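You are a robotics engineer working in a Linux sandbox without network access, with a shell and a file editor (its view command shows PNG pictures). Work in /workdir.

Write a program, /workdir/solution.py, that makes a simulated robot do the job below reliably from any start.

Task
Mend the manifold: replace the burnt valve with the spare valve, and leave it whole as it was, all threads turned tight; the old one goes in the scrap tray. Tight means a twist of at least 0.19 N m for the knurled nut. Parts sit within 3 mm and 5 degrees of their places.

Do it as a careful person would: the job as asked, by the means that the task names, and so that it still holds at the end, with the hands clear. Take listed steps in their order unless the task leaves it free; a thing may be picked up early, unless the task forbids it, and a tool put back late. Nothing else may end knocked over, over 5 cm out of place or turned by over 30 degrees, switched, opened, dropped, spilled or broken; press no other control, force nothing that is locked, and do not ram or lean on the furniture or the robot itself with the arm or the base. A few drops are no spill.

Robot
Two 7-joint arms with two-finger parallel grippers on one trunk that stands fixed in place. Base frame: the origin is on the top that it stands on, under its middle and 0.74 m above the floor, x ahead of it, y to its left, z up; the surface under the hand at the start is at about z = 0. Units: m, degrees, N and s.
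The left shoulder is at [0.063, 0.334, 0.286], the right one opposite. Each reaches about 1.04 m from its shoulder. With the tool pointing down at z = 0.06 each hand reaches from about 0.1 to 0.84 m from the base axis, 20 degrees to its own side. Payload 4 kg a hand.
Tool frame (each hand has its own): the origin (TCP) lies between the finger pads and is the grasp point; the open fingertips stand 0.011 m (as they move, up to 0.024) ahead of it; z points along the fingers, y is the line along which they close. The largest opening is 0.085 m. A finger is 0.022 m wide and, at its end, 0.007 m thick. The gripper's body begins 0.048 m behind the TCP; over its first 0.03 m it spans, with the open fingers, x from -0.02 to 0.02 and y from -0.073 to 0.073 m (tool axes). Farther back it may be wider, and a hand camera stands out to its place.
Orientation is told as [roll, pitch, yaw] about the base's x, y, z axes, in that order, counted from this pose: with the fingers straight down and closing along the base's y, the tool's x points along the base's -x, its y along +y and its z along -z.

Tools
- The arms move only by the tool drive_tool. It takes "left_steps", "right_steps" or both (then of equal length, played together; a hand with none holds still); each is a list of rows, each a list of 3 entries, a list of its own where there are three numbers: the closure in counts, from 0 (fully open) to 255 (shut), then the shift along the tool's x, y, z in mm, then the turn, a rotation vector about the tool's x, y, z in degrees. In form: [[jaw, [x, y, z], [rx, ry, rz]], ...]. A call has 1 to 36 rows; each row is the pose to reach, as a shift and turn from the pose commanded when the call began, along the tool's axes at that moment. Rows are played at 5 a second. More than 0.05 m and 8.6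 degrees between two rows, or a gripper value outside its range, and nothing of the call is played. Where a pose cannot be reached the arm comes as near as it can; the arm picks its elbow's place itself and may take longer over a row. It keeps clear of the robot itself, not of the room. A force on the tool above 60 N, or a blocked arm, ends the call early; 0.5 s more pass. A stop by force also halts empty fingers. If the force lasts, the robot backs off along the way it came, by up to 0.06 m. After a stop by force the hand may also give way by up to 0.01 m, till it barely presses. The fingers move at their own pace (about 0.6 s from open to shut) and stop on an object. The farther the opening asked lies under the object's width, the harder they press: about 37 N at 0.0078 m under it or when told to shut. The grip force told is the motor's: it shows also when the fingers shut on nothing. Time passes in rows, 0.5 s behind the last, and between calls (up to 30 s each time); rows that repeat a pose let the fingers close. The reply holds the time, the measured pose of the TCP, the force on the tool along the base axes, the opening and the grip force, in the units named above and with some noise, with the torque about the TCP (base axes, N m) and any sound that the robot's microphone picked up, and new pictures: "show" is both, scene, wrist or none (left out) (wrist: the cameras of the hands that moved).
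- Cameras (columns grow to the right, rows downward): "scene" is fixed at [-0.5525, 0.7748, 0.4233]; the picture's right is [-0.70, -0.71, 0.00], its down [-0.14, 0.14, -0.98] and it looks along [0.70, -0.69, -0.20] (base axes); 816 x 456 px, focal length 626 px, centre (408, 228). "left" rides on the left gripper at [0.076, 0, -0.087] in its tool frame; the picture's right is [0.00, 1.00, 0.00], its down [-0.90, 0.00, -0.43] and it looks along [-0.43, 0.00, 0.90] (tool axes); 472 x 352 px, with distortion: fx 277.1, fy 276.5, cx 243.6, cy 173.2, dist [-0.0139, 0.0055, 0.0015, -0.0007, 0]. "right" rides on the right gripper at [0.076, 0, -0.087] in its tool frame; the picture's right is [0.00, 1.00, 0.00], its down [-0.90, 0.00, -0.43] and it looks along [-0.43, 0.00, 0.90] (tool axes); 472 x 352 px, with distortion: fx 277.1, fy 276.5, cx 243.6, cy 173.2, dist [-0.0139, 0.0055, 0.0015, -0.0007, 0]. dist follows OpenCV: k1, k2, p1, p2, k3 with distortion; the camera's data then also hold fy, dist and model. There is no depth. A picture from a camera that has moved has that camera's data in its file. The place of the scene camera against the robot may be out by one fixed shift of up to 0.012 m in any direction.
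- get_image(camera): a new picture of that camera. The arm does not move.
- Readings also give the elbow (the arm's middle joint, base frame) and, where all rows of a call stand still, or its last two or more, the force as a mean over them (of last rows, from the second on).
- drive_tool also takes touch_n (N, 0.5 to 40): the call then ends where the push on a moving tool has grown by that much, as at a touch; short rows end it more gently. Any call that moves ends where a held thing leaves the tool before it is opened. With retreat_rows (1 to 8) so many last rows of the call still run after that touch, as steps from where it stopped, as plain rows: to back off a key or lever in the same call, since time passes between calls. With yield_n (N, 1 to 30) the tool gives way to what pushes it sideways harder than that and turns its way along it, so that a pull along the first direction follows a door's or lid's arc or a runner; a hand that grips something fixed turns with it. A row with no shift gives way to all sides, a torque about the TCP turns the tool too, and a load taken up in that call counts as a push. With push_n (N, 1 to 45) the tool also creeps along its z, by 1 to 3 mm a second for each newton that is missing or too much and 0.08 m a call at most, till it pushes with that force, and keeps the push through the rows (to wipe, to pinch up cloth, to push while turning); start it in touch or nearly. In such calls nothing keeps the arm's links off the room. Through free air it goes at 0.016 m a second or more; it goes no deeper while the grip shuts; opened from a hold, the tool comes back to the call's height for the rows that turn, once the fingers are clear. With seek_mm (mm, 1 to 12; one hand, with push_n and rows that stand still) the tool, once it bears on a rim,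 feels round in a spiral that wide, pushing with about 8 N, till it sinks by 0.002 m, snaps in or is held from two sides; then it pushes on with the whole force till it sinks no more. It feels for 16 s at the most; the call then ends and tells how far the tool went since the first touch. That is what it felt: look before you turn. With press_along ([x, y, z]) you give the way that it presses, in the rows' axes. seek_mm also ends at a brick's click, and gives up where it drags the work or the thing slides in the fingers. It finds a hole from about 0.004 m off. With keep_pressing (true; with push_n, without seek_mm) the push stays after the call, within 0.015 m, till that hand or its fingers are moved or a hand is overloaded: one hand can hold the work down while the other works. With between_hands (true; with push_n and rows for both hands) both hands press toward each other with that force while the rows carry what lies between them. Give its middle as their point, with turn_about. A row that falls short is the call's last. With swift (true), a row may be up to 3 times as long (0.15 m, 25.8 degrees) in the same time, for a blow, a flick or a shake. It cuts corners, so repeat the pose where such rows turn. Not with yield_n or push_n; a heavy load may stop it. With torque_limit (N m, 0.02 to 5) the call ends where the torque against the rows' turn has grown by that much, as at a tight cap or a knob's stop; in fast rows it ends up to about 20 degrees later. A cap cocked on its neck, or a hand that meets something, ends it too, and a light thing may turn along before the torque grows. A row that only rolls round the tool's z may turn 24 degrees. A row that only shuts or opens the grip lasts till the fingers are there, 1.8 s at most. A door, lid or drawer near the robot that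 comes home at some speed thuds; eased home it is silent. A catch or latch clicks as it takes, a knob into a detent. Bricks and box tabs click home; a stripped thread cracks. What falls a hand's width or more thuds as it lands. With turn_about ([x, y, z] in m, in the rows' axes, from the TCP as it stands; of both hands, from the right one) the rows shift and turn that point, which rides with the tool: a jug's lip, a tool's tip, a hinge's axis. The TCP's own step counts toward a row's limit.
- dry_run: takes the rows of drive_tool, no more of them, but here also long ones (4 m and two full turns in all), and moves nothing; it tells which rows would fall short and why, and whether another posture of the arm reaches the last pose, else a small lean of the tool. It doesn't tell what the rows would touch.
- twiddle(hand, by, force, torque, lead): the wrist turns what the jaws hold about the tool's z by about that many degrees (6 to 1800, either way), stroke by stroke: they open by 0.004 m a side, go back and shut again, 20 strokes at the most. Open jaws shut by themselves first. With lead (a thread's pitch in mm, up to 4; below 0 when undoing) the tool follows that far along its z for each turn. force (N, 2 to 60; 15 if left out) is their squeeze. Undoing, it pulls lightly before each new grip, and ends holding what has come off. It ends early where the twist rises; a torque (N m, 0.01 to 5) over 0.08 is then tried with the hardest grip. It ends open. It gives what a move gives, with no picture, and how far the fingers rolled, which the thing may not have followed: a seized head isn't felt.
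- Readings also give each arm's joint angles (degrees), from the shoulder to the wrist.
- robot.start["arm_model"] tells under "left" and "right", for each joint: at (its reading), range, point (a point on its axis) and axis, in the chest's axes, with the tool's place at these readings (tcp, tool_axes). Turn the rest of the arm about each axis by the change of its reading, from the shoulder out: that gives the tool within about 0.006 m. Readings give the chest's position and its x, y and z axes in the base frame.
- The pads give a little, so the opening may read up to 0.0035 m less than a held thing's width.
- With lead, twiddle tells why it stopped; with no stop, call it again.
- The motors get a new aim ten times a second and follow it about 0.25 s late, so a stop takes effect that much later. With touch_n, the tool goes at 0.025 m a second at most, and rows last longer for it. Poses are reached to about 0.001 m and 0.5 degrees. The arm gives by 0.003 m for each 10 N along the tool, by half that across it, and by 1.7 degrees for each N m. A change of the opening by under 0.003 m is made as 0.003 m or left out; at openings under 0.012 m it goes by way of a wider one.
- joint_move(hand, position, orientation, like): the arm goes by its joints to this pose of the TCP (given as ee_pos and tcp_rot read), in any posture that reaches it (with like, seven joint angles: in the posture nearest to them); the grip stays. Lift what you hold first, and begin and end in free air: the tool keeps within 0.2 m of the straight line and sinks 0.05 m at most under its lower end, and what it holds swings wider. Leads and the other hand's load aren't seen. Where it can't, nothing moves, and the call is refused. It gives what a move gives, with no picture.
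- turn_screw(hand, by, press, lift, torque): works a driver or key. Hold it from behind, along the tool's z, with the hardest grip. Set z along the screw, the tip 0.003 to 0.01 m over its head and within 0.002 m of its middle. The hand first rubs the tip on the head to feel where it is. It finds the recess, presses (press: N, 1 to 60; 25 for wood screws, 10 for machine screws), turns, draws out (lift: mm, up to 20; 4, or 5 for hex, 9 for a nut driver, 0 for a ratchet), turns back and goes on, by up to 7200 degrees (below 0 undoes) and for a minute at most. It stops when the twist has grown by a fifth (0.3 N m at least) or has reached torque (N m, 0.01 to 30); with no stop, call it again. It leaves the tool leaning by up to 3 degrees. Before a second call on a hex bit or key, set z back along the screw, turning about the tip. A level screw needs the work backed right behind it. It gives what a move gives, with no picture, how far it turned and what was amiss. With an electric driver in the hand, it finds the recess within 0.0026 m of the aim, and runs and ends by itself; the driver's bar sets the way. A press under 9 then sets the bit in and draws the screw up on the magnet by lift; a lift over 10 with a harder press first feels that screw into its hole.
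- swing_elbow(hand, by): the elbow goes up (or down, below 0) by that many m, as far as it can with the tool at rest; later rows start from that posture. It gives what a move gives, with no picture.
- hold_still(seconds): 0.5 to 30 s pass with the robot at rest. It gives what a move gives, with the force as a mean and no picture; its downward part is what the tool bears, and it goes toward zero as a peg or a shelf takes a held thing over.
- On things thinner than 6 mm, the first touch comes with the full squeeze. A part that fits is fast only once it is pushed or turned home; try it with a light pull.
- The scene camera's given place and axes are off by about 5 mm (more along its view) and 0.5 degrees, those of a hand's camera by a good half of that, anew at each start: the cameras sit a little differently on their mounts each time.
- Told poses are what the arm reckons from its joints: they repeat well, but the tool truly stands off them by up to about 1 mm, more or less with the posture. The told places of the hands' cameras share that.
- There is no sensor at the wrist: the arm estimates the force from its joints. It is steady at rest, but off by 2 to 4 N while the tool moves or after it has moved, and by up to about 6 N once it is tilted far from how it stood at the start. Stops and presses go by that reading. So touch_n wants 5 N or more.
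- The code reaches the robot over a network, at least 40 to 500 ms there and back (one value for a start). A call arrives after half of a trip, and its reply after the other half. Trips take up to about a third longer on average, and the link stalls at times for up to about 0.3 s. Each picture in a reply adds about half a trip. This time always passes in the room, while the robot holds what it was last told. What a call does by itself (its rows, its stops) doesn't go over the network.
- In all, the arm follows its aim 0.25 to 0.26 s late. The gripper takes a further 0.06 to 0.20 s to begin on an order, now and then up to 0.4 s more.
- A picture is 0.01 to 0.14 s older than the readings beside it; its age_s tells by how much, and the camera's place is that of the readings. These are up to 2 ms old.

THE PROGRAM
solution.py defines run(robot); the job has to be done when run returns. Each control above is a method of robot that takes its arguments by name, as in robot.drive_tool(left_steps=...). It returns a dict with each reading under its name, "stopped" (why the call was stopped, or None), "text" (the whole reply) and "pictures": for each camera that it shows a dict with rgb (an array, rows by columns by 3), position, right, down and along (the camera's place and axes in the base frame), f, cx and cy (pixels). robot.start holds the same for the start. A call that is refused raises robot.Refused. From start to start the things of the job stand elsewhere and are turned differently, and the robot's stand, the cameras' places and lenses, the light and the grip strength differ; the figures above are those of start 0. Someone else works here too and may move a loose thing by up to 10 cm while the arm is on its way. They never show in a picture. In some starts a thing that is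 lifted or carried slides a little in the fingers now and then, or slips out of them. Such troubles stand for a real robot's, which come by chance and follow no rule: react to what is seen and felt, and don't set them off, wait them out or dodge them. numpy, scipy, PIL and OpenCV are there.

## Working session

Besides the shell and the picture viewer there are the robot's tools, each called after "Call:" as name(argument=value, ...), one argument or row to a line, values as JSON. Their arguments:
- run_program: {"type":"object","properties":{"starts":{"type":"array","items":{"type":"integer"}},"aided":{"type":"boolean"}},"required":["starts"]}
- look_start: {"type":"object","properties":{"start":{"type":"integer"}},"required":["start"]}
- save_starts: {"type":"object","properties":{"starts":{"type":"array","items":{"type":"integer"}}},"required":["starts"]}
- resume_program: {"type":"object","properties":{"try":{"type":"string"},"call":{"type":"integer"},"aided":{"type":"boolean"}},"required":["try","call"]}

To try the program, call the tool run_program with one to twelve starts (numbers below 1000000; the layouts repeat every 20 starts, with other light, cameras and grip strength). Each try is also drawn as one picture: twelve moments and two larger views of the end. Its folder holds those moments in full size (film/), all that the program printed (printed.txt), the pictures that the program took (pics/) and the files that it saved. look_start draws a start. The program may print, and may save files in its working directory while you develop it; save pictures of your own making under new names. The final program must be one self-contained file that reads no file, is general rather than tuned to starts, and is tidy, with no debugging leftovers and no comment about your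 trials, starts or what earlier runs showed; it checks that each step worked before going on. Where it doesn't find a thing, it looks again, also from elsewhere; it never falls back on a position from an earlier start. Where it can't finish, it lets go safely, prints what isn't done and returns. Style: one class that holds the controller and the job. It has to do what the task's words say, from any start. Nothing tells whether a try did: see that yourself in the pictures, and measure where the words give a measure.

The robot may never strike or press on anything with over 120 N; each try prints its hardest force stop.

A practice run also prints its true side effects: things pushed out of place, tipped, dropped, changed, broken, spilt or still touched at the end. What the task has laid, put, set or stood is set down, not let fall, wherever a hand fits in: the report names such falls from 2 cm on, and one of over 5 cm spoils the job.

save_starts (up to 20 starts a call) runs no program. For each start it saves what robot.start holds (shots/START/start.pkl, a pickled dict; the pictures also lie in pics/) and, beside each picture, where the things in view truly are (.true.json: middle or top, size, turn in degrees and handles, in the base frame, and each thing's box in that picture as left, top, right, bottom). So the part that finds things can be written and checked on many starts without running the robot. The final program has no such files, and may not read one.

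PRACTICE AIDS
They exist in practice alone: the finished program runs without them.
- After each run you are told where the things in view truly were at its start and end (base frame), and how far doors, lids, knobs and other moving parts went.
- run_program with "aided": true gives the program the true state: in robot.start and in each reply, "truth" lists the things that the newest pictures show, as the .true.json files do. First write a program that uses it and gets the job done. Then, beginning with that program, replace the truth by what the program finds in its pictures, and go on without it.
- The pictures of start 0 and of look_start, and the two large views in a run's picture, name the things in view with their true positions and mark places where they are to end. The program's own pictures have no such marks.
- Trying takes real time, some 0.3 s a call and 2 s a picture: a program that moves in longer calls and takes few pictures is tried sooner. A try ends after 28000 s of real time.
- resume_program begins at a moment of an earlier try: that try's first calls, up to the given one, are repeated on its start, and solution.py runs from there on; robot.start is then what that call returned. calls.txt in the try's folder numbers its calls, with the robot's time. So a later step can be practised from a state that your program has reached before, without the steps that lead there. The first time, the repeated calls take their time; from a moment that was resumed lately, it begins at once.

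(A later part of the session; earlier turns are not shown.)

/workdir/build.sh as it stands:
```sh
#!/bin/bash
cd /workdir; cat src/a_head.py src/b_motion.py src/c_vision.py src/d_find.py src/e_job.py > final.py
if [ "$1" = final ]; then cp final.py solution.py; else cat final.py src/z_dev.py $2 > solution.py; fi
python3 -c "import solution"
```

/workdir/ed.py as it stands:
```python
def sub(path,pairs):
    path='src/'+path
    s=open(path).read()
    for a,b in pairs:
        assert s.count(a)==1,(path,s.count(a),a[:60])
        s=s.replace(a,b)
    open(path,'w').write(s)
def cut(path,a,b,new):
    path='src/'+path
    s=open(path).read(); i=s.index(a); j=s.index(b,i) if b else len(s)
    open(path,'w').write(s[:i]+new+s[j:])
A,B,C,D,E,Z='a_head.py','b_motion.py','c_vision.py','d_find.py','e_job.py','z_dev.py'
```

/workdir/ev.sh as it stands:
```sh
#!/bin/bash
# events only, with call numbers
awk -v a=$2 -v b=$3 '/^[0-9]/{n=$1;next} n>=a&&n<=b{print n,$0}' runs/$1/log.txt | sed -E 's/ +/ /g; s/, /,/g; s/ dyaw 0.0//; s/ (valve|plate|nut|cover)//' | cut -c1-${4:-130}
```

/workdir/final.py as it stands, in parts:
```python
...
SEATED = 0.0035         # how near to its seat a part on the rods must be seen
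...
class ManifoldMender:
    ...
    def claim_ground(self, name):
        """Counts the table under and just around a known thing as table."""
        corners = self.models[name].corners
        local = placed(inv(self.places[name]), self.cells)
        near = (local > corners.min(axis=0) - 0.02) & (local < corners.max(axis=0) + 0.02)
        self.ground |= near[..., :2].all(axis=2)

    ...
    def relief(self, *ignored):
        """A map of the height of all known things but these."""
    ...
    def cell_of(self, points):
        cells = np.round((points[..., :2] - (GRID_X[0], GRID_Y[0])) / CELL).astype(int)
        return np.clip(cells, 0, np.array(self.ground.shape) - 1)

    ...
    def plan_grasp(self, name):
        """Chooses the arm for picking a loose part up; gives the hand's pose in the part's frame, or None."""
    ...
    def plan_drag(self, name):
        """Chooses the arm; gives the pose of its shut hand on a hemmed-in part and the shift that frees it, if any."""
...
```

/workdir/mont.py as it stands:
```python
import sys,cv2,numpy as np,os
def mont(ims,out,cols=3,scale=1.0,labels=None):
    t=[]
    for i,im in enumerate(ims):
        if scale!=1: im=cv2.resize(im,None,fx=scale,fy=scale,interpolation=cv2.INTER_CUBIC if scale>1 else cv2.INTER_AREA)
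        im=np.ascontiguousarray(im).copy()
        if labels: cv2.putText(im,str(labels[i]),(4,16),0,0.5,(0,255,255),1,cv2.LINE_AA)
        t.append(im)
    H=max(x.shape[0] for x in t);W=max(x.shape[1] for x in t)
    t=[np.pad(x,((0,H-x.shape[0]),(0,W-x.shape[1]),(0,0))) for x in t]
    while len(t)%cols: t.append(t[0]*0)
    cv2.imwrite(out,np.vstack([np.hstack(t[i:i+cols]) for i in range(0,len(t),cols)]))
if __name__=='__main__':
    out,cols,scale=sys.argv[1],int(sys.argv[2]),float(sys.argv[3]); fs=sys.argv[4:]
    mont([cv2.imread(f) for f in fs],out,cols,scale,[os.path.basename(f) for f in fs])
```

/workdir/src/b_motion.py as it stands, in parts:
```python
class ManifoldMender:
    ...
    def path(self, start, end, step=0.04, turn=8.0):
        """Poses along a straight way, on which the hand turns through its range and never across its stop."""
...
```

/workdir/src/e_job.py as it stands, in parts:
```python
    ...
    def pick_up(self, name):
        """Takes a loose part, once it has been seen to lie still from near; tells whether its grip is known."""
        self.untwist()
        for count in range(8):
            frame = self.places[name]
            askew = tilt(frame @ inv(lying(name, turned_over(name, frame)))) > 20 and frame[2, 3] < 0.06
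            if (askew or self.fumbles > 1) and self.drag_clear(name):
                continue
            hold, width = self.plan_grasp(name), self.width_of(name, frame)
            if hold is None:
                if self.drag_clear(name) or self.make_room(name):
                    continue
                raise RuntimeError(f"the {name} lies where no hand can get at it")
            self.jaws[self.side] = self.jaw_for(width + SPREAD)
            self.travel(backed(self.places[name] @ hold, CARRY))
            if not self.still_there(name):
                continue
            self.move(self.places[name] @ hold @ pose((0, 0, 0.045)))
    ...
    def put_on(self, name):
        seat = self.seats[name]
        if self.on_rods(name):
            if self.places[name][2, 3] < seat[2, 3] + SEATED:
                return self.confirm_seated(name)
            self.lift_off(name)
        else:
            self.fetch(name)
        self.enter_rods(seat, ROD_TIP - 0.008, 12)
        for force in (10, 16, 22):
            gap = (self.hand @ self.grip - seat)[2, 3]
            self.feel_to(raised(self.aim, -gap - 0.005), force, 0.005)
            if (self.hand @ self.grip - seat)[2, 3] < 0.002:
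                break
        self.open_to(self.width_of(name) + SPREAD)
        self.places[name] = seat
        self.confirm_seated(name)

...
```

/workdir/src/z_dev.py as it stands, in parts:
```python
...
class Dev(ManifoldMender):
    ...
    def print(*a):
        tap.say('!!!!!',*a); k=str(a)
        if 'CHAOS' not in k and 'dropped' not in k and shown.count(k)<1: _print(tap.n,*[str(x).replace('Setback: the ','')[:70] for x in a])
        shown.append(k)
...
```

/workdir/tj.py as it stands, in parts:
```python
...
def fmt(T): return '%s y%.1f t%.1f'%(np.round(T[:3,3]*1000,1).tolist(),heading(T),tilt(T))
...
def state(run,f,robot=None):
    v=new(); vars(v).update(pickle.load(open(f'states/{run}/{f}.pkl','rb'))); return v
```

```bash
cd /workdir && cat > e5.py <<'EOF'
exec(open('ed.py').read())
sub(E,[('''            if self.places[name][2, 3] < seat[2, 3] + SEATED:
''','''            if self.places[name][2, 3] < seat[2, 3] + SEATED and name not in self.fallen:
''')])
EOF
python3 e5.py; cp x2.py x9.py; echo "SEED=7; PN=0.25; PP=0.15" >> x9.py; ./build.sh dev x9.py
```

```text
(no output)
```

Call:
run_program(
  starts=[41,44,45,50,52,54,56,58],
  aided=true,
)

```text
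start 41: the program ran to its end; ended at 1333 s after 549 calls; force stops 0; side effects: valve nut on the floor; picture: runs/034_start41/film.png
truly, at the start (base frame, m): grey valve middle [0.24, -0.061, 0.037], turned -90.0 degrees; spare valve middle [0.233, -0.268, 0.009], turned 7.0 degrees; feed plate middle [0.24, -0.044, 0.07], turned -90.0 degrees; grey valve middle [0.24, -0.061, 0.087], turned -90.0 degrees; end cover middle [0.24, -0.05, 0.104], turned -90.0 degrees; knurled nut middle [0.24, -0.022, 0.12], turned -90.0 degrees; knurled nut middle [0.24, -0.078, 0.12], turned -90.0 degrees; burnt valve middle [0.24, -0.061, 0.053], turned -90.0 degrees; scrap tray top [0.27, 0.2, 0.004], turned -90.0 degrees; valve leaflet middle [0.586, -0.107, 0.133], turned -81.0 degrees; scrap tray middle [0.27, 0.2, 0.015], turned -90.0 degrees
truly, at the end (base frame, m): grey valve middle [0.24, -0.061, 0.037], turned -90.0 degrees; spare valve middle [0.24, -0.061, 0.054], turned -90.0 degrees; feed plate middle [0.24, -0.045, 0.071], turned -90.0 degrees; grey valve middle [0.24, -0.061, 0.088], turned -90.0 degrees; end cover middle [0.239, -0.051, 0.104], turned -90.0 degrees; knurled nut middle [0.364, -0.225, 0.009], turned 136.0 degrees; burnt valve middle [0.271, 0.198, 0.013], turned -90.0 degrees; scrap tray top [0.27, 0.2, 0.004], turned -90.0 degrees; valve leaflet middle [0.586, -0.107, 0.133], turned -81.0 degrees
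303 first nut lies where no hand can get at it.
392 first nut was not found.
518 first nut does not lie still.
549 Not done: screwing on the first nut, screwing on the second nut.

start 44: the program ran to its end; ended at 917 s after 420 calls; force stops 0; side effects: none; picture: runs/034_start44/film.png
truly, at the start (base frame, m): grey valve middle [0.24, -0.061, 0.037], turned -90.0 degrees; spare valve middle [0.185, -0.271, 0.009], turned 85.0 degrees; feed plate middle [0.24, -0.044, 0.07], turned -90.0 degrees; grey valve middle [0.24, -0.061, 0.087], turned -90.0 degrees; end cover middle [0.24, -0.05, 0.104], turned -90.0 degrees; knurled nut middle [0.24, -0.022, 0.12], turned -90.0 degrees; knurled nut middle [0.24, -0.078, 0.12], turned -90.0 degrees; burnt valve middle [0.24, -0.061, 0.053], turned -90.0 degrees; scrap tray top [0.27, 0.2, 0.004], turned -90.0 degrees; valve leaflet middle [0.55, -0.107, 0.133], turned -90.0 degrees; scrap tray middle [0.27, 0.2, 0.015], turned -90.0 degrees
truly, at the end (base frame, m): grey valve middle [0.24, -0.061, 0.037], turned -90.0 degrees; spare valve middle [0.239, -0.061, 0.053], turned -90.0 degrees; feed plate middle [0.24, -0.045, 0.07], turned -91.0 degrees; grey valve middle [0.239, -0.061, 0.087], turned -90.0 degrees; end cover middle [0.24, -0.05, 0.104], turned -90.0 degrees; knurled nut middle [0.24, -0.022, 0.12], turned -118.0 degrees; knurled nut middle [0.444, -0.072, 0.013], turned 131.0 degrees; burnt valve middle [0.271, 0.199, 0.013], turned -90.0 degrees; scrap tray top [0.27, 0.2, 0.004], turned -90.0 degrees; scrap tray middle [0.27, 0.2, 0.015], turned -90.0 degrees; valve leaflet middle [0.55, -0.107, 0.133], turned -90.0 degrees
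402 second nut lies where no hand can get at it.
420 Not done: screwing on the second nut.

start 45: the program ran to its end; ended at 1068 s after 444 calls; force stops 0; side effects: valve end was dropped, not set down; valve high was dropped, not set down; valve new was dropped, not set down; valve nut was dropped, not set down; picture: runs/034_start45/film.png
truly, at the start (base frame, m): grey valve middle [0.24, -0.061, 0.037], turned -90.0 degrees; spare valve middle [0.123, -0.183, 0.009], turned 129.0 degrees; feed plate middle [0.24, -0.044, 0.07], turned -90.0 degrees; grey valve middle [0.24, -0.061, 0.087], turned -90.0 degrees; end cover middle [0.24, -0.05, 0.104], turned -90.0 degrees; knurled nut middle [0.24, -0.022, 0.12], turned -90.0 degrees; knurled nut middle [0.24, -0.078, 0.12], turned -90.0 degrees; burnt valve middle [0.24, -0.061, 0.053], turned -90.0 degrees; valve leaflet middle [0.498, 0.047, 0.133], turned -72.0 degrees; scrap tray middle [0.27, 0.2, 0.015], turned -90.0 degrees
truly, at the end (base frame, m): grey valve middle [0.24, -0.061, 0.037], turned -90.0 degrees; spare valve middle [0.24, -0.061, 0.053], turned -90.0 degrees; feed plate middle [0.24, -0.045, 0.07], turned -90.0 degrees; grey valve middle [0.24, -0.061, 0.087], turned -90.0 degrees; end cover middle [0.24, -0.05, 0.104], turned -90.0 degrees; knurled nut middle [0.24, -0.022, 0.12], turned -117.0 degrees; knurled nut middle [0.24, -0.078, 0.12], turned -113.0 degrees; burnt valve middle [0.27, 0.2, 0.013], turned 90.0 degrees; scrap tray top [0.27, 0.2, 0.004], turned -90.0 degrees; valve leaflet middle [0.498, 0.047, 0.133], turned -72.0 degrees; scrap tray middle [0.27, 0.2, 0.015], turned -90.0 degrees
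444 The manifold is mended.

start 50: the program ran to its end; ended at 924 s after 392 calls; force stops 0; side effects: valve nut was dropped, not set down; valve new was dropped, not set down; picture: runs/034_start50/film.png
truly, at the start (base frame, m): grey valve middle [0.24, -0.16, 0.037], turned -90.0 degrees; spare valve middle [0.304, -0.355, 0.009], turned 105.0 degrees; feed plate middle [0.24, -0.144, 0.07], turned -90.0 degrees; grey valve middle [0.24, -0.161, 0.087], turned -90.0 degrees; end cover middle [0.24, -0.15, 0.104], turned -90.0 degrees; knurled nut middle [0.24, -0.122, 0.12], turned -90.0 degrees; knurled nut middle [0.24, -0.178, 0.12], turned -90.0 degrees; burnt valve middle [0.24, -0.16, 0.053], turned -90.0 degrees; scrap tray top [0.27, 0.1, 0.004], turned -90.0 degrees; valve leaflet middle [0.602, -0.208, 0.133], turned -101.0 degrees; scrap tray middle [0.27, 0.1, 0.015], turned -90.0 degrees
truly, at the end (base frame, m): grey valve middle [0.24, -0.16, 0.037], turned -90.0 degrees; spare valve middle [0.24, -0.161, 0.053], turned -90.0 degrees; feed plate middle [0.24, -0.145, 0.07], turned -90.0 degrees; grey valve middle [0.24, -0.16, 0.087], turned -90.0 degrees; end cover middle [0.241, -0.15, 0.104], turned -90.0 degrees; knurled nut middle [0.24, -0.122, 0.12], turned -118.0 degrees; knurled nut middle [0.24, -0.178, 0.12], turned 114.0 degrees; burnt valve middle [0.27, 0.098, 0.013], turned -90.0 degrees; scrap tray top [0.27, 0.1, 0.004], turned -90.0 degrees; scrap tray middle [0.27, 0.1, 0.015], turned -90.0 degrees; valve leaflet middle [0.602, -0.208, 0.133], turned -101.0 degrees
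392 The manifold is mended.

start 52: the program ran to its end; ended at 3184 s after 585 calls; force stops 0; side effects: none; picture: runs/034_start52/film.png
truly, at the start (base frame, m): grey valve middle [0.24, -0.16, 0.037], turned -90.0 degrees; spare valve middle [0.253, -0.308, 0.009], turned 43.0 degrees; feed plate middle [0.24, -0.144, 0.07], turned -90.0 degrees; grey valve middle [0.24, -0.161, 0.087], turned -90.0 degrees; end cover middle [0.24, -0.15, 0.104], turned -90.0 degrees; knurled nut middle [0.24, -0.122, 0.12], turned -90.0 degrees; knurled nut middle [0.24, -0.178, 0.12], turned -90.0 degrees; burnt valve middle [0.24, -0.16, 0.053], turned -90.0 degrees; scrap tray top [0.27, 0.1, 0.004], turned -90.0 degrees; valve leaflet middle [0.573, 0.031, 0.133], turned -88.0 degrees; scrap tray middle [0.27, 0.1, 0.015], turned -90.0 degrees
truly, at the end (base frame, m): grey valve middle [0.239, -0.161, 0.037], turned -90.0 degrees; spare valve middle [0.253, -0.308, 0.009], turned 43.0 degrees; feed plate middle [0.239, -0.144, 0.071], turned -90.0 degrees; grey valve middle [0.24, -0.161, 0.088], turned -91.0 degrees; end cover middle [0.274, -0.14, 0.029], turned -85.0 degrees; knurled nut middle [0.38, -0.242, 0.009], turned 136.0 degrees; knurled nut middle [0.108, -0.114, 0.009], turned 16.0 degrees; burnt valve middle [0.239, -0.161, 0.054], turned -90.0 degrees; scrap tray top [0.27, 0.1, 0.004], turned -90.0 degrees
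143 end cover was not found.
585 Not done: taking off the end cover, taking off the grey valve, taking

start 54: the program ran to its end; ended at 1344 s after 566 calls; force stops 0; side effects: valve new was dropped, not set down; valve nut was dropped, not set down; valve feed was dropped, not set down; valve end was dropped, not set down; picture: runs/034_start54/film.png
truly, at the start (base frame, m): grey valve middle [0.24, -0.161, 0.037], turned -90.0 degrees; spare valve middle [0.205, -0.295, 0.009], turned -149.0 degrees; feed plate middle [0.24, -0.144, 0.07], turned -90.0 degrees; grey valve middle [0.24, -0.161, 0.087], turned -90.0 degrees; end cover middle [0.24, -0.15, 0.104], turned -90.0 degrees; knurled nut middle [0.24, -0.122, 0.12], turned -90.0 degrees; knurled nut middle [0.24, -0.178, 0.12], turned -90.0 degrees; burnt valve middle [0.24, -0.161, 0.053], turned -90.0 degrees; scrap tray top [0.27, 0.1, 0.004], turned -90.0 degrees; valve leaflet middle [0.6, -0.012, 0.133], turned -105.0 degrees; scrap tray middle [0.27, 0.1, 0.015], turned -90.0 degrees
truly, at the end (base frame, m): grey valve middle [0.239, -0.161, 0.037], turned -90.0 degrees; spare valve middle [0.24, -0.161, 0.053], turned -90.0 degrees; feed plate middle [0.239, -0.145, 0.07], turned -90.0 degrees; grey valve middle [0.239, -0.161, 0.087], turned -90.0 degrees; end cover middle [0.239, -0.151, 0.104], turned -90.0 degrees; knurled nut middle [0.24, -0.122, 0.12], turned -123.0 degrees; knurled nut middle [0.24, -0.178, 0.12], turned 84.0 degrees; burnt valve middle [0.27, 0.097, 0.013], turned -90.0 degrees; scrap tray top [0.27, 0.1, 0.004], turned -90.0 degrees; scrap tray middle [0.27, 0.1, 0.015], turned -90.0 degrees; valve leaflet middle [0.6, -0.012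, 0.133], turned -105.0 degrees
241 feed plate slipped out of the fingers.
398 second nut lies where no hand can get at it.
566 The manifold is mended.

start 56: the program ran to its end; ended at 1183 s after 477 calls; force stops 0; side effects: valve nut was dropped, not set down; valve nut was dropped, not set down; picture: runs/034_start56/film.png
truly, at the start (base frame, m): grey valve middle [0.24, -0.061, 0.037], turned -90.0 degrees; spare valve middle [0.163, -0.295, 0.009], turned -70.0 degrees; feed plate middle [0.24, -0.044, 0.07], turned -90.0 degrees; grey valve middle [0.24, -0.061, 0.087], turned -90.0 degrees; end cover middle [0.24, -0.05, 0.104], turned -90.0 degrees; knurled nut middle [0.24, -0.022, 0.12], turned -90.0 degrees; knurled nut middle [0.24, -0.078, 0.12], turned -90.0 degrees; burnt valve middle [0.24, -0.061, 0.053], turned -90.0 degrees; scrap tray top [0.27, 0.2, 0.004], turned -90.0 degrees; valve leaflet middle [0.625, -0.102, 0.133], turned -81.0 degrees; scrap tray middle [0.27, 0.2, 0.015], turned -90.0 degrees
truly, at the end (base frame, m): grey valve middle [0.24, -0.061, 0.037], turned -90.0 degrees; spare valve middle [0.24, -0.061, 0.053], turned -90.0 degrees; feed plate middle [0.24, -0.045, 0.07], turned -90.0 degrees; grey valve middle [0.24, -0.061, 0.087], turned -90.0 degrees; end cover middle [0.24, -0.051, 0.104], turned -90.0 degrees; knurled nut middle [0.24, -0.022, 0.12], turned 11.0 degrees; knurled nut middle [0.24, -0.078, 0.12], turned -127.0 degrees; burnt valve middle [0.27, 0.199, 0.013], turned -90.0 degrees; scrap tray top [0.27, 0.2, 0.004], turned -90.0 degrees; scrap tray middle [0.27, 0.2, 0.015], turned -90.0 degrees; valve leaflet middle [0.625, -0.102, 0.133], turned -81.0 degrees
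252 end cover slipped out of the fingers.
477 The manifold is mended.

start 58: the program ran to its end; ended at 1156 s after 507 calls; force stops 0; side effects: valve end was dropped, not set down; valve new was dropped, not set down; valve nut was dropped, not set down; picture: runs/034_start58/film.png
truly, at the start (base frame, m): grey valve middle [0.24, -0.16, 0.037], turned -90.0 degrees; spare valve middle [0.289, -0.272, 0.009], turned -121.0 degrees; feed plate middle [0.24, -0.144, 0.07], turned -90.0 degrees; grey valve middle [0.24, -0.161, 0.087], turned -90.0 degrees; end cover middle [0.24, -0.15, 0.104], turned -90.0 degrees; knurled nut middle [0.24, -0.122, 0.12], turned -90.0 degrees; knurled nut middle [0.24, -0.178, 0.12], turned -90.0 degrees; burnt valve middle [0.24, -0.16, 0.053], turned -90.0 degrees; scrap tray top [0.27, 0.1, 0.004], turned -90.0 degrees; valve leaflet middle [0.547, -0.038, 0.133], turned -100.0 degrees; scrap tray middle [0.27, 0.1, 0.015], turned -90.0 degrees
truly, at the end (base frame, m): grey valve middle [0.24, -0.161, 0.037], turned -90.0 degrees; spare valve middle [0.239, -0.161, 0.053], turned -90.0 degrees; feed plate middle [0.24, -0.145, 0.07], turned -90.0 degrees; grey valve middle [0.239, -0.161, 0.087], turned -90.0 degrees; end cover middle [0.24, -0.151, 0.104], turned -90.0 degrees; knurled nut middle [0.24, -0.122, 0.12], turned -119.0 degrees; knurled nut middle [0.24, -0.178, 0.12], turned -36.0 degrees; burnt valve middle [0.269, 0.098, 0.013], turned -90.0 degrees; scrap tray top [0.27, 0.1, 0.004], turned -90.0 degrees; valve leaflet middle [0.547, -0.038, 0.133], turned -100.0 degrees; scrap tray middle [0.27, 0.1, 0.015], turned -90.0 degrees
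507 The manifold is mended.
```

```bash
cd /workdir && cat > e5.py <<'EOF'
exec(open('ed.py').read())
sub(E,[(' + SEATED and name not in self.fallen:',' + SEATED:')])
EOF
python3 e5.py; ./build.sh; timeout 500 python3 rp.py 034_start44; ./ev.sh 034_start44 395 403 | head -8; cat > t5.py <<'EOF'
exec(open('tj.py').read())
ims=[]
for run,name in (('034_start44','second nut'),('029_start142','second nut')):
    f=sorted(glob.glob(f'states/{run}/*plan_drag.pkl'),key=lambda f:int(os.path.basename(f).split('_')[0]))[0 if '142' in run else -1]
    self=state(run,os.path.basename(f)[:-4]); self.use=lambda s:setattr(self,'side',s); self.first_reachable=lambda h,l=None:0
    for k in range(2):
        g=self.plan_grasp(name); d=self.plan_drag(name)
        print(run,k,fmt(self.places[name]),None if g is None else fmt(self.places[name]@g),None if d[0] is None else (self.side,fmt(d[0]),d[1].round(3)))
        c=self.cell_of(self.places[name][:3,3]); G=np.uint8(self.ground)*120+np.uint8(np.clip(self.relief()*4000,0,135))
        ims.append(cv2.resize(G[c[0]-30:c[0]+30,c[1]-30:c[1]+30],None,fx=4,fy=4,interpolation=0))
        self.claim_ground(name)
cv2.imwrite('v/g.png',np.hstack(ims))
EOF
python3 t5.py
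```

```text
034_start44 replayed to 420 of 421
402 RODS first [0.1,0.0,-0.5] y-0.0 t0.0 n2 e1.00 c1.00 ERR [-0.4,0.1,0.0] ttilt 0
402 ===== screw_on second
402 GRASP second left none
402 DRAG second left none
402 !!!!! Setback: the second lies where no hand can get at it.
034_start44 0 [450.0, -66.5, 13.4] y-140.2 t90.0 None None
034_start44 1 [450.0, -66.5, 13.4] y-140.2 t90.0 [429.1, -84.0, 22.8] y-140.2 t60.0 ('left', '[434.0, -69.9, 42.1] y150.0 t45.0', array([-0.08,  0.  ,  0.  ]))
029_start142 0 [91.7, -162.3, 0.0] y-0.0 t0.0 [91.7, -162.3, 26.5] y90.2 t0.0 ('left', '[91.7, -162.3, 39.2] y-0.0 t0.0', array([0.025, 0.043, 0.   ]))
029_start142 1 [91.7, -162.3, 0.0] y-0.0 t0.0 [91.7, -162.3, 26.5] y90.2 t0.0 ('left', '[91.7, -162.3, 39.2] y-0.0 t0.0', array([0.025, 0.043, 0.   ]))
```

View /workdir/v/g.png

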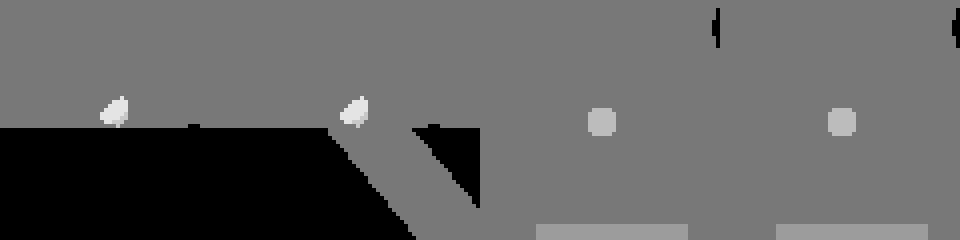

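```bash
cd /workdir && cat > e5.py <<'EOF'
exec(open('ed.py').read())
sub(D,[('self.ground |= near[..., :2].all(axis=2)','self.ground |= near.all(axis=2)')])
sub(E,[('''                    continue
                raise RuntimeError(f"the {name} lies where no''','''                    continue
                self.claim_ground(name)
                raise RuntimeError(f"the {name} lies where no''')])
EOF
python3 e5.py; ./build.sh; sed -i "s/\[0 if '142' in run else -1\]/[-1]/; s/    self=state(run,os.path.basename(f)\[:-4\]);/    self=state(run,'457_plan_drag' if '142' in run else os.path.basename(f)[:-4]);/" t5.py; python3 t5.py
```

```text
034_start44 0 [450.0, -66.5, 13.4] y-140.2 t90.0 None None
034_start44 1 [450.0, -66.5, 13.4] y-140.2 t90.0 [429.1, -84.0, 22.8] y-140.2 t60.0 None
029_start142 0 [100.4, -272.0, 13.4] y-75.1 t90.0 None None
029_start142 1 [100.4, -272.0, 13.4] y-75.1 t90.0 None ('left', '[101.0, -287.5, 43.0] y-120.0 t15.0', array([0.  , 0.08, 0.  ]))
```

```bash
cd /workdir && ./build.sh final && awk 'length>120' solution.py; wc -l solution.py; python3 -m pyflakes solution.py 2>&1 | head; grep -n -i "open(\|truth\|start [0-9]\|trial\b\|chaos\|pickle" solution.py | head; sed -n '/    def drag_clear/,/    def fetch/p' solution.py; cp solution.py old/final035.py; rm -rf old/src035; cp -r src old/src035
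```

```text
1564 solution.py
python3.13: No module named pyflakes
609:            trial, seat = unpack(values)
611:                ((self.project(m.view, placed(trial, m.points), seat) - m.targets) * m.across).sum(axis=1)
    def drag_clear(self, name):
        """Presses the shut fingers on a part and draws it out into the open; tells whether there was a way to."""
        self.fumbles = 0
        hand, shift = self.plan_drag(name)
        if hand is None:
            return False
        self.jaws[self.side] = 255
        self.travel(backed(hand, CARRY))
        if not self.still_there(name):
            return True
        self.move(raised(hand, 0.04))
        self.feel_to(raised(hand, -0.01), 6)
        self.drive(self.path(self.aim, pose(shift) @ self.aim, 0.005), push_n=10,
                   press_along=(TOOL_AXES @ -self.aim[2, :3]).tolist())
        self.places[name] = pose(shift) @ self.places[name]
        self.fallen.add(name)
        self.move(raised(self.aim, 0.04))
        self.rise()
        self.still_there(name)
        return True

    def make_room(self, name):
        """Moves a loose neighbour away from a part that is hemmed in; tells whether there was one to move."""
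        gaps = {other: apart(self.places[other], self.places[name])[0] for other in self.seats
                if other != name and not self.on_rods(other) and not self.in_tray(other)}
        for other in sorted(gaps, key=gaps.get):
            if gaps[other] < 0.13 and self.plan_grasp(other) is not None:
                self.pick_up(other)
                self.park()
                return True
        return False

    def pick_up(self, name):
        """Takes a loose part, once it has been seen to lie still from near; tells whether its grip is known."""
        self.untwist()
        for count in range(8):
            frame = self.places[name]
            askew = tilt(frame @ inv(lying(name, turned_over(name, frame)))) > 20 and frame[2, 3] < 0.06
            if (askew or self.fumbles > 1) and self.drag_clear(name):
                continue
            hold, width = self.plan_grasp(name), self.width_of(name, frame)
            if hold is None:
                if self.drag_clear(name) or self.make_room(name):
                    continue
                self.claim_ground(name)
                raise RuntimeError(f"the {name} lies where no hand can get at it")
            self.jaws[self.side] = self.jaw_for(width + SPREAD)
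            self.travel(backed(self.places[name] @ hold, CARRY))
            if not self.still_there(name):
                continue
            self.move(self.places[name] @ hold @ pose((0, 0, 0.045)))
            if count < 4 and not self.still_there(name):
                continue
            hand = self.places[name] @ hold
            self.fumbles += 1
            self.move(hand @ pose((0, 0, 0.025)))
            if self.feel_to(hand, 12, 0.005) and apart(self.hand, hand)[0] > 0.004:
                raise RuntimeError(f"the fingers met something on their way to the {name}")
            self.close_on(name, width)
            self.fumbles = 0
            self.lost.discard(name)
            self.rise()
            return self.measure_grip()
        raise RuntimeError(f"the {name} does not lie still")

    def fetch(self, name):
```

Call:
run_program(
  starts=[160,161,162,163,164,165,166,167,168,169],
)

```text
start 160: the program ran to its end; ended at 1186 s after 467 calls; force stops 0; side effects: none; picture: runs/035_start160/film.png
truly, at the start (base frame, m): grey valve middle [0.24, -0.161, 0.037], turned -90.0 degrees; spare valve middle [0.219, -0.52, 0.009], turned -152.0 degrees; feed plate middle [0.24, -0.144, 0.07], turned -90.0 degrees; grey valve middle [0.24, -0.161, 0.087], turned -90.0 degrees; end cover middle [0.24, -0.15, 0.104], turned -90.0 degrees; knurled nut middle [0.24, -0.122, 0.12], turned -90.0 degrees; knurled nut middle [0.24, -0.178, 0.12], turned -90.0 degrees; burnt valve middle [0.24, -0.161, 0.053], turned -90.0 degrees; scrap tray top [0.27, 0.1, 0.004], turned -90.0 degrees; valve leaflet middle [0.561, 0.025, 0.133], turned -97.0 degrees; scrap tray middle [0.27, 0.1, 0.015], turned -90.0 degrees
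truly, at the end (base frame, m): grey valve middle [0.24, -0.161, 0.037], turned -90.0 degrees; spare valve middle [0.24, -0.161, 0.053], turned -90.0 degrees; feed plate middle [0.24, -0.145, 0.07], turned -90.0 degrees; grey valve middle [0.24, -0.161, 0.087], turned -90.0 degrees; end cover middle [0.24, -0.151, 0.104], turned -90.0 degrees; knurled nut middle [0.24, -0.122, 0.12], turned -116.0 degrees; knurled nut middle [0.24, -0.178, 0.12], turned 144.0 degrees; burnt valve middle [0.268, 0.098, 0.013], turned -90.0 degrees; scrap tray top [0.27, 0.1, 0.004], turned -90.0 degrees; scrap tray middle [0.27, 0.1, 0.015], turned -90.0 degrees; valve leaflet middle [0.561, 0.025, 0.133], turned -97.0 degrees
Setback: the second nut slipped out of the fingers.
Setback: the grey valve slipped out of the fingers.
The manifold is mended.

start 161: the program ran to its end; ended at 1016 s after 383 calls; force stops 0; side effects: none; picture: runs/035_start161/film.png
truly, at the start (base frame, m): grey valve middle [0.24, -0.06, 0.037], turned -90.0 degrees; spare valve middle [0.233, -0.268, 0.009], turned 7.0 degrees; feed plate middle [0.24, -0.044, 0.07], turned -90.0 degrees; grey valve middle [0.24, -0.061, 0.087], turned -90.0 degrees; end cover middle [0.24, -0.05, 0.104], turned -90.0 degrees; knurled nut middle [0.24, -0.022, 0.12], turned -90.0 degrees; knurled nut middle [0.24, -0.078, 0.12], turned -90.0 degrees; burnt valve middle [0.24, -0.06, 0.053], turned -90.0 degrees; valve leaflet middle [0.586, -0.107, 0.133], turned -81.0 degrees; scrap tray middle [0.27, 0.2, 0.015], turned -90.0 degrees
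truly, at the end (base frame, m): grey valve middle [0.24, -0.06, 0.037], turned -90.0 degrees; spare valve middle [0.24, -0.061, 0.053], turned -90.0 degrees; feed plate middle [0.24, -0.044, 0.07], turned -90.0 degrees; grey valve middle [0.24, -0.061, 0.087], turned -90.0 degrees; end cover middle [0.24, -0.05, 0.104], turned -90.0 degrees; knurled nut middle [0.24, -0.022, 0.12], turned -115.0 degrees; knurled nut middle [0.24, -0.078, 0.12], turned -121.0 degrees; burnt valve middle [0.269, 0.201, 0.013], turned 90.0 degrees; scrap tray top [0.27, 0.2, 0.004], turned -90.0 degrees; scrap tray middle [0.27, 0.2, 0.015], turned -90.0 degrees; valve leaflet middle [0.586, -0.107, 0.133], turned -81.0 degrees
Setback: the grey valve slipped out of the fingers.
Setback: the spare valve slipped out of the fingers.
The manifold is mended.

start 162: the program ran to its end; ended at 841 s after 323 calls; force stops 0; side effects: none; picture: runs/035_start162/film.png
truly, at the start (base frame, m): grey valve middle [0.24, -0.161, 0.037], turned -90.0 degrees; spare valve middle [0.224, -0.343, 0.009], turned -28.0 degrees; feed plate middle [0.24, -0.144, 0.07], turned -90.0 degrees; grey valve middle [0.24, -0.161, 0.087], turned -90.0 degrees; end cover middle [0.24, -0.15, 0.104], turned -90.0 degrees; knurled nut middle [0.24, -0.122, 0.12], turned -90.0 degrees; knurled nut middle [0.24, -0.178, 0.12], turned -90.0 degrees; burnt valve middle [0.24, -0.161, 0.053], turned -90.0 degrees; scrap tray top [0.27, 0.1, 0.004], turned -90.0 degrees; valve leaflet middle [0.533, -0.007, 0.133], turned -91.0 degrees; scrap tray middle [0.27, 0.1, 0.015], turned -90.0 degrees
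truly, at the end (base frame, m): grey valve middle [0.24, -0.161, 0.037], turned -90.0 degrees; spare valve middle [0.239, -0.161, 0.053], turned -90.0 degrees; feed plate middle [0.24, -0.145, 0.07], turned -90.0 degrees; grey valve middle [0.24, -0.161, 0.087], turned -90.0 degrees; end cover middle [0.24, -0.151, 0.104], turned -90.0 degrees; knurled nut middle [0.24, -0.122, 0.12], turned -123.0 degrees; knurled nut middle [0.24, -0.178, 0.12], turned 113.0 degrees; burnt valve middle [0.271, 0.099, 0.013], turned -90.0 degrees; scrap tray top [0.27, 0.1, 0.004], turned -90.0 degrees; scrap tray middle [0.27, 0.1, 0.015], turned -90.0 degrees; valve leaflet middle [0.533, -0.007, 0.133], turned -91.0 degrees
The manifold is mended.

start 163: the program ran to its end; ended at 854 s after 323 calls; force stops 0; side effects: none; picture: runs/035_start163/film.png
truly, at the start (base frame, m): grey valve middle [0.19, -0.061, 0.037], turned -90.0 degrees; spare valve middle [0.288, -0.257, 0.009], turned -108.0 degrees; feed plate middle [0.19, -0.044, 0.07], turned -90.0 degrees; grey valve middle [0.19, -0.061, 0.087], turned -90.0 degrees; end cover middle [0.19, -0.05, 0.104], turned -90.0 degrees; burnt valve middle [0.19, -0.061, 0.053], turned -90.0 degrees; valve leaflet middle [0.473, 0.071, 0.133], turned -86.0 degrees; scrap tray middle [0.22, 0.2, 0.015], turned -90.0 degrees
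truly, at the end (base frame, m): grey valve middle [0.19, -0.06, 0.037], turned -90.0 degrees; spare valve middle [0.19, -0.061, 0.053], turned -90.0 degrees; feed plate middle [0.19, -0.045, 0.07], turned -90.0 degrees; grey valve middle [0.19, -0.061, 0.087], turned -90.0 degrees; end cover middle [0.19, -0.051, 0.104], turned -90.0 degrees; knurled nut middle [0.19, -0.022, 0.12], turned 119.0 degrees; knurled nut middle [0.19, -0.078, 0.12], turned 173.0 degrees; burnt valve middle [0.23, 0.189, 0.013], turned 90.0 degrees; scrap tray top [0.22, 0.2, 0.004], turned -90.0 degrees; valve leaflet middle [0.473, 0.071, 0.133], turned -86.0 degrees; scrap tray middle [0.22, 0.2, 0.015], turned -90.0 degrees
Setback: the second nut slipped out of the fingers.
The manifold is mended.

start 164: the program ran to its end; ended at 827 s after 342 calls; force stops 0; side effects: none; picture: runs/035_start164/film.png
truly, at the start (base frame, m): grey valve middle [0.24, -0.061, 0.037], turned -90.0 degrees; spare valve middle [0.185, -0.271, 0.009], turned 85.0 degrees; feed plate middle [0.24, -0.044, 0.07], turned -90.0 degrees; grey valve middle [0.24, -0.061, 0.087], turned -90.0 degrees; end cover middle [0.24, -0.05, 0.104], turned -90.0 degrees; knurled nut middle [0.24, -0.022, 0.12], turned -90.0 degrees; knurled nut middle [0.24, -0.078, 0.12], turned -90.0 degrees; burnt valve middle [0.24, -0.061, 0.053], turned -90.0 degrees; scrap tray top [0.27, 0.2, 0.004], turned -90.0 degrees; valve leaflet middle [0.55, -0.107, 0.133], turned -90.0 degrees; scrap tray middle [0.27, 0.2, 0.015], turned -90.0 degrees
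truly, at the end (base frame, m): grey valve middle [0.24, -0.061, 0.037], turned -90.0 degrees; spare valve middle [0.24, -0.061, 0.053], turned -90.0 degrees; feed plate middle [0.239, -0.044, 0.07], turned -90.0 degrees; grey valve middle [0.24, -0.061, 0.087], turned -90.0 degrees; end cover middle [0.24, -0.051, 0.104], turned -90.0 degrees; knurled nut middle [0.24, -0.022, 0.12], turned -113.0 degrees; knurled nut middle [0.24, -0.078, 0.12], turned -122.0 degrees; burnt valve middle [0.27, 0.199, 0.013], turned -90.0 degrees; scrap tray top [0.27, 0.2, 0.004], turned -90.0 degrees; valve leaflet middle [0.55, -0.107, 0.133], turned -90.0 degrees; scrap tray middle [0.27, 0.2, 0.015], turned -90.0 degrees
The manifold is mended.

start 165: the program ran to its end; ended at 934 s after 336 calls; force stops 0; side effects: none; picture: runs/035_start165/film.png
truly, at the start (base frame, m): grey valve middle [0.24, -0.061, 0.037], turned -90.0 degrees; spare valve middle [0.123, -0.183, 0.009], turned 129.0 degrees; feed plate middle [0.24, -0.044, 0.07], turned -90.0 degrees; grey valve middle [0.24, -0.061, 0.087], turned -90.0 degrees; end cover middle [0.24, -0.05, 0.104], turned -90.0 degrees; knurled nut middle [0.24, -0.022, 0.12], turned -90.0 degrees; knurled nut middle [0.24, -0.078, 0.12], turned -90.0 degrees; burnt valve middle [0.24, -0.061, 0.053], turned -90.0 degrees; scrap tray top [0.27, 0.2, 0.004], turned -90.0 degrees; valve leaflet middle [0.498, 0.047, 0.133], turned -72.0 degrees; scrap tray middle [0.27, 0.2, 0.015], turned -90.0 degrees
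truly, at the end (base frame, m): grey valve middle [0.24, -0.061, 0.037], turned -90.0 degrees; spare valve middle [0.24, -0.06, 0.053], turned -90.0 degrees; feed plate middle [0.24, -0.045, 0.07], turned -90.0 degrees; grey valve middle [0.24, -0.061, 0.087], turned -90.0 degrees; end cover middle [0.24, -0.051, 0.104], turned -90.0 degrees; knurled nut middle [0.24, -0.022, 0.12], turned -117.0 degrees; knurled nut middle [0.24, -0.078, 0.12], turned -123.0 degrees; burnt valve middle [0.269, 0.199, 0.013], turned -90.0 degrees; scrap tray top [0.27, 0.2, 0.004], turned -90.0 degrees; valve leaflet middle [0.498, 0.047, 0.133], turned -72.0 degrees; scrap tray middle [0.27, 0.2, 0.015], turned -90.0 degrees
Setback: the first nut slipped out of the fingers.
The manifold is mended.

start 166: the program ran to its end; ended at 786 s after 307 calls; force stops 0; side effects: none; picture: runs/035_start166/film.png
truly, at the start (base frame, m): grey valve middle [0.24, -0.111, 0.037], turned -90.0 degrees; spare valve middle [0.189, -0.26, 0.009], turned 149.0 degrees; feed plate middle [0.24, -0.094, 0.07], turned -90.0 degrees; grey valve middle [0.24, -0.111, 0.087], turned -90.0 degrees; end cover middle [0.24, -0.1, 0.104], turned -90.0 degrees; knurled nut middle [0.24, -0.072, 0.12], turned -90.0 degrees; knurled nut middle [0.24, -0.128, 0.12], turned -90.0 degrees; burnt valve middle [0.24, -0.111, 0.053], turned -90.0 degrees; scrap tray top [0.27, 0.15, 0.004], turned -90.0 degrees; valve leaflet middle [0.505, -0.026, 0.133], turned -73.0 degrees; scrap tray middle [0.27, 0.15, 0.015], turned -90.0 degrees
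truly, at the end (base frame, m): grey valve middle [0.24, -0.111, 0.037], turned -90.0 degrees; spare valve middle [0.24, -0.111, 0.053], turned -90.0 degrees; feed plate middle [0.24, -0.095, 0.07], turned -90.0 degrees; grey valve middle [0.24, -0.111, 0.087], turned -90.0 degrees; end cover middle [0.24, -0.1, 0.104], turned -90.0 degrees; knurled nut middle [0.24, -0.072, 0.12], turned -117.0 degrees; knurled nut middle [0.24, -0.128, 0.12], turned -119.0 degrees; burnt valve middle [0.268, 0.15, 0.013], turned -90.0 degrees; scrap tray top [0.27, 0.15, 0.004], turned -90.0 degrees; valve leaflet middle [0.505, -0.026, 0.133], turned -73.0 degrees; scrap tray middle [0.27, 0.15, 0.015], turned -90.0 degrees
Setback: the first nut slipped out of the fingers.
Setback: the end cover slipped out of the fingers.
The manifold is mended.

start 167: the program ran to its end; ended at 827 s after 326 calls; force stops 0; side effects: none; picture: runs/035_start167/film.png
truly, at the start (base frame, m): grey valve middle [0.24, -0.061, 0.037], turned -90.0 degrees; spare valve middle [0.143, -0.213, 0.009], turned 22.0 degrees; feed plate middle [0.24, -0.044, 0.07], turned -90.0 degrees; grey valve middle [0.24, -0.061, 0.087], turned -90.0 degrees; end cover middle [0.24, -0.05, 0.104], turned -90.0 degrees; knurled nut middle [0.24, -0.022, 0.12], turned -90.0 degrees; knurled nut middle [0.24, -0.078, 0.12], turned -90.0 degrees; burnt valve middle [0.24, -0.061, 0.053], turned -90.0 degrees; scrap tray top [0.27, 0.2, 0.004], turned -90.0 degrees; valve leaflet middle [0.575, -0.088, 0.133], turned -85.0 degrees; scrap tray middle [0.27, 0.2, 0.015], turned -90.0 degrees
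truly, at the end (base frame, m): grey valve middle [0.24, -0.061, 0.037], turned -90.0 degrees; spare valve middle [0.24, -0.061, 0.053], turned -90.0 degrees; feed plate middle [0.239, -0.044, 0.07], turned -90.0 degrees; grey valve middle [0.239, -0.061, 0.087], turned -90.0 degrees; end cover middle [0.239, -0.051, 0.104], turned -90.0 degrees; knurled nut middle [0.24, -0.022, 0.12], turned -115.0 degrees; knurled nut middle [0.24, -0.078, 0.12], turned -123.0 degrees; burnt valve middle [0.271, 0.199, 0.013], turned -90.0 degrees; scrap tray top [0.27, 0.2, 0.004], turned -90.0 degrees; valve leaflet middle [0.575, -0.088, 0.133], turned -85.0 degrees; scrap tray middle [0.27, 0.2, 0.015], turned -90.0 degrees
Setback: the grey valve slipped out of the fingers.
Setback: the grey valve slipped out of the fingers.
The manifold is mended.

start 168: the program ran to its end; ended at 857 s after 345 calls; force stops 0; side effects: none; picture: runs/035_start168/film.png
truly, at the start (base frame, m): grey valve middle [0.24, -0.16, 0.037], turned -90.0 degrees; spare valve middle [0.243, -0.471, 0.009], turned 86.0 degrees; feed plate middle [0.24, -0.144, 0.07], turned -90.0 degrees; grey valve middle [0.24, -0.161, 0.087], turned -90.0 degrees; end cover middle [0.24, -0.15, 0.104], turned -90.0 degrees; knurled nut middle [0.24, -0.122, 0.12], turned -90.0 degrees; knurled nut middle [0.24, -0.178, 0.12], turned -90.0 degrees; burnt valve middle [0.24, -0.16, 0.053], turned -90.0 degrees; scrap tray top [0.27, 0.1, 0.004], turned -90.0 degrees; valve leaflet middle [0.609, -0.201, 0.133], turned -91.0 degrees; scrap tray middle [0.27, 0.1, 0.015], turned -90.0 degrees
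truly, at the end (base frame, m): grey valve middle [0.24, -0.161, 0.037], turned -90.0 degrees; spare valve middle [0.24, -0.161, 0.053], turned -90.0 degrees; feed plate middle [0.24, -0.145, 0.07], turned -90.0 degrees; grey valve middle [0.24, -0.161, 0.087], turned -90.0 degrees; end cover middle [0.24, -0.151, 0.104], turned -90.0 degrees; knurled nut middle [0.24, -0.122, 0.12], turned -115.0 degrees; knurled nut middle [0.24, -0.178, 0.12], turned 114.0 degrees; burnt valve middle [0.271, 0.099, 0.013], turned -90.0 degrees; scrap tray top [0.27, 0.1, 0.004], turned -90.0 degrees; scrap tray middle [0.27, 0.1, 0.015], turned -90.0 degrees; valve leaflet middle [0.609, -0.201, 0.133], turned -91.0 degrees
The manifold is mended.

start 169: the program ran to its end; ended at 970 s after 395 calls; force stops 0; side effects: none; picture: runs/035_start169/film.png
truly, at the start (base frame, m): grey valve middle [0.19, -0.161, 0.037], turned -90.0 degrees; spare valve middle [0.234, -0.307, 0.009], turned -39.0 degrees; feed plate middle [0.19, -0.144, 0.07], turned -90.0 degrees; grey valve middle [0.19, -0.161, 0.087], turned -90.0 degrees; end cover middle [0.19, -0.15, 0.104], turned -90.0 degrees; knurled nut middle [0.19, -0.122, 0.12], turned -90.0 degrees; knurled nut middle [0.19, -0.178, 0.12], turned -90.0 degrees; burnt valve middle [0.19, -0.161, 0.053], turned -90.0 degrees; scrap tray top [0.22, 0.1, 0.004], turned -90.0 degrees; valve leaflet middle [0.55, -0.141, 0.133], turned -96.0 degrees
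truly, at the end (base frame, m): grey valve middle [0.19, -0.161, 0.037], turned -90.0 degrees; spare valve middle [0.19, -0.161, 0.053], turned -90.0 degrees; feed plate middle [0.19, -0.145, 0.07], turned -90.0 degrees; grey valve middle [0.191, -0.161, 0.087], turned -90.0 degrees; end cover middle [0.191, -0.151, 0.104], turned -90.0 degrees; knurled nut middle [0.19, -0.122, 0.12], turned 115.0 degrees; knurled nut middle [0.19, -0.178, 0.12], turned -132.0 degrees; burnt valve middle [0.219, 0.099, 0.013], turned -90.0 degrees; scrap tray top [0.22, 0.1, 0.004], turned -90.0 degrees; scrap tray middle [0.22, 0.1, 0.015], turned -90.0 degrees; valve leaflet middle [0.552, -0.142, 0.133], turned -97.0 degrees
Setback: the second nut slipped out of the fingers.
Setback: the feed plate slipped out of the fingers.
The manifold is mended.
```

```bash
cd /workdir && cmp solution.py old/final035.py && echo same && wc -l solution.py && grep -n -i -E "truth|open\(|pickle|imwrite|\.save|debug|start [0-9]" solution.py | head
```

```text
same
1564 solution.py
```

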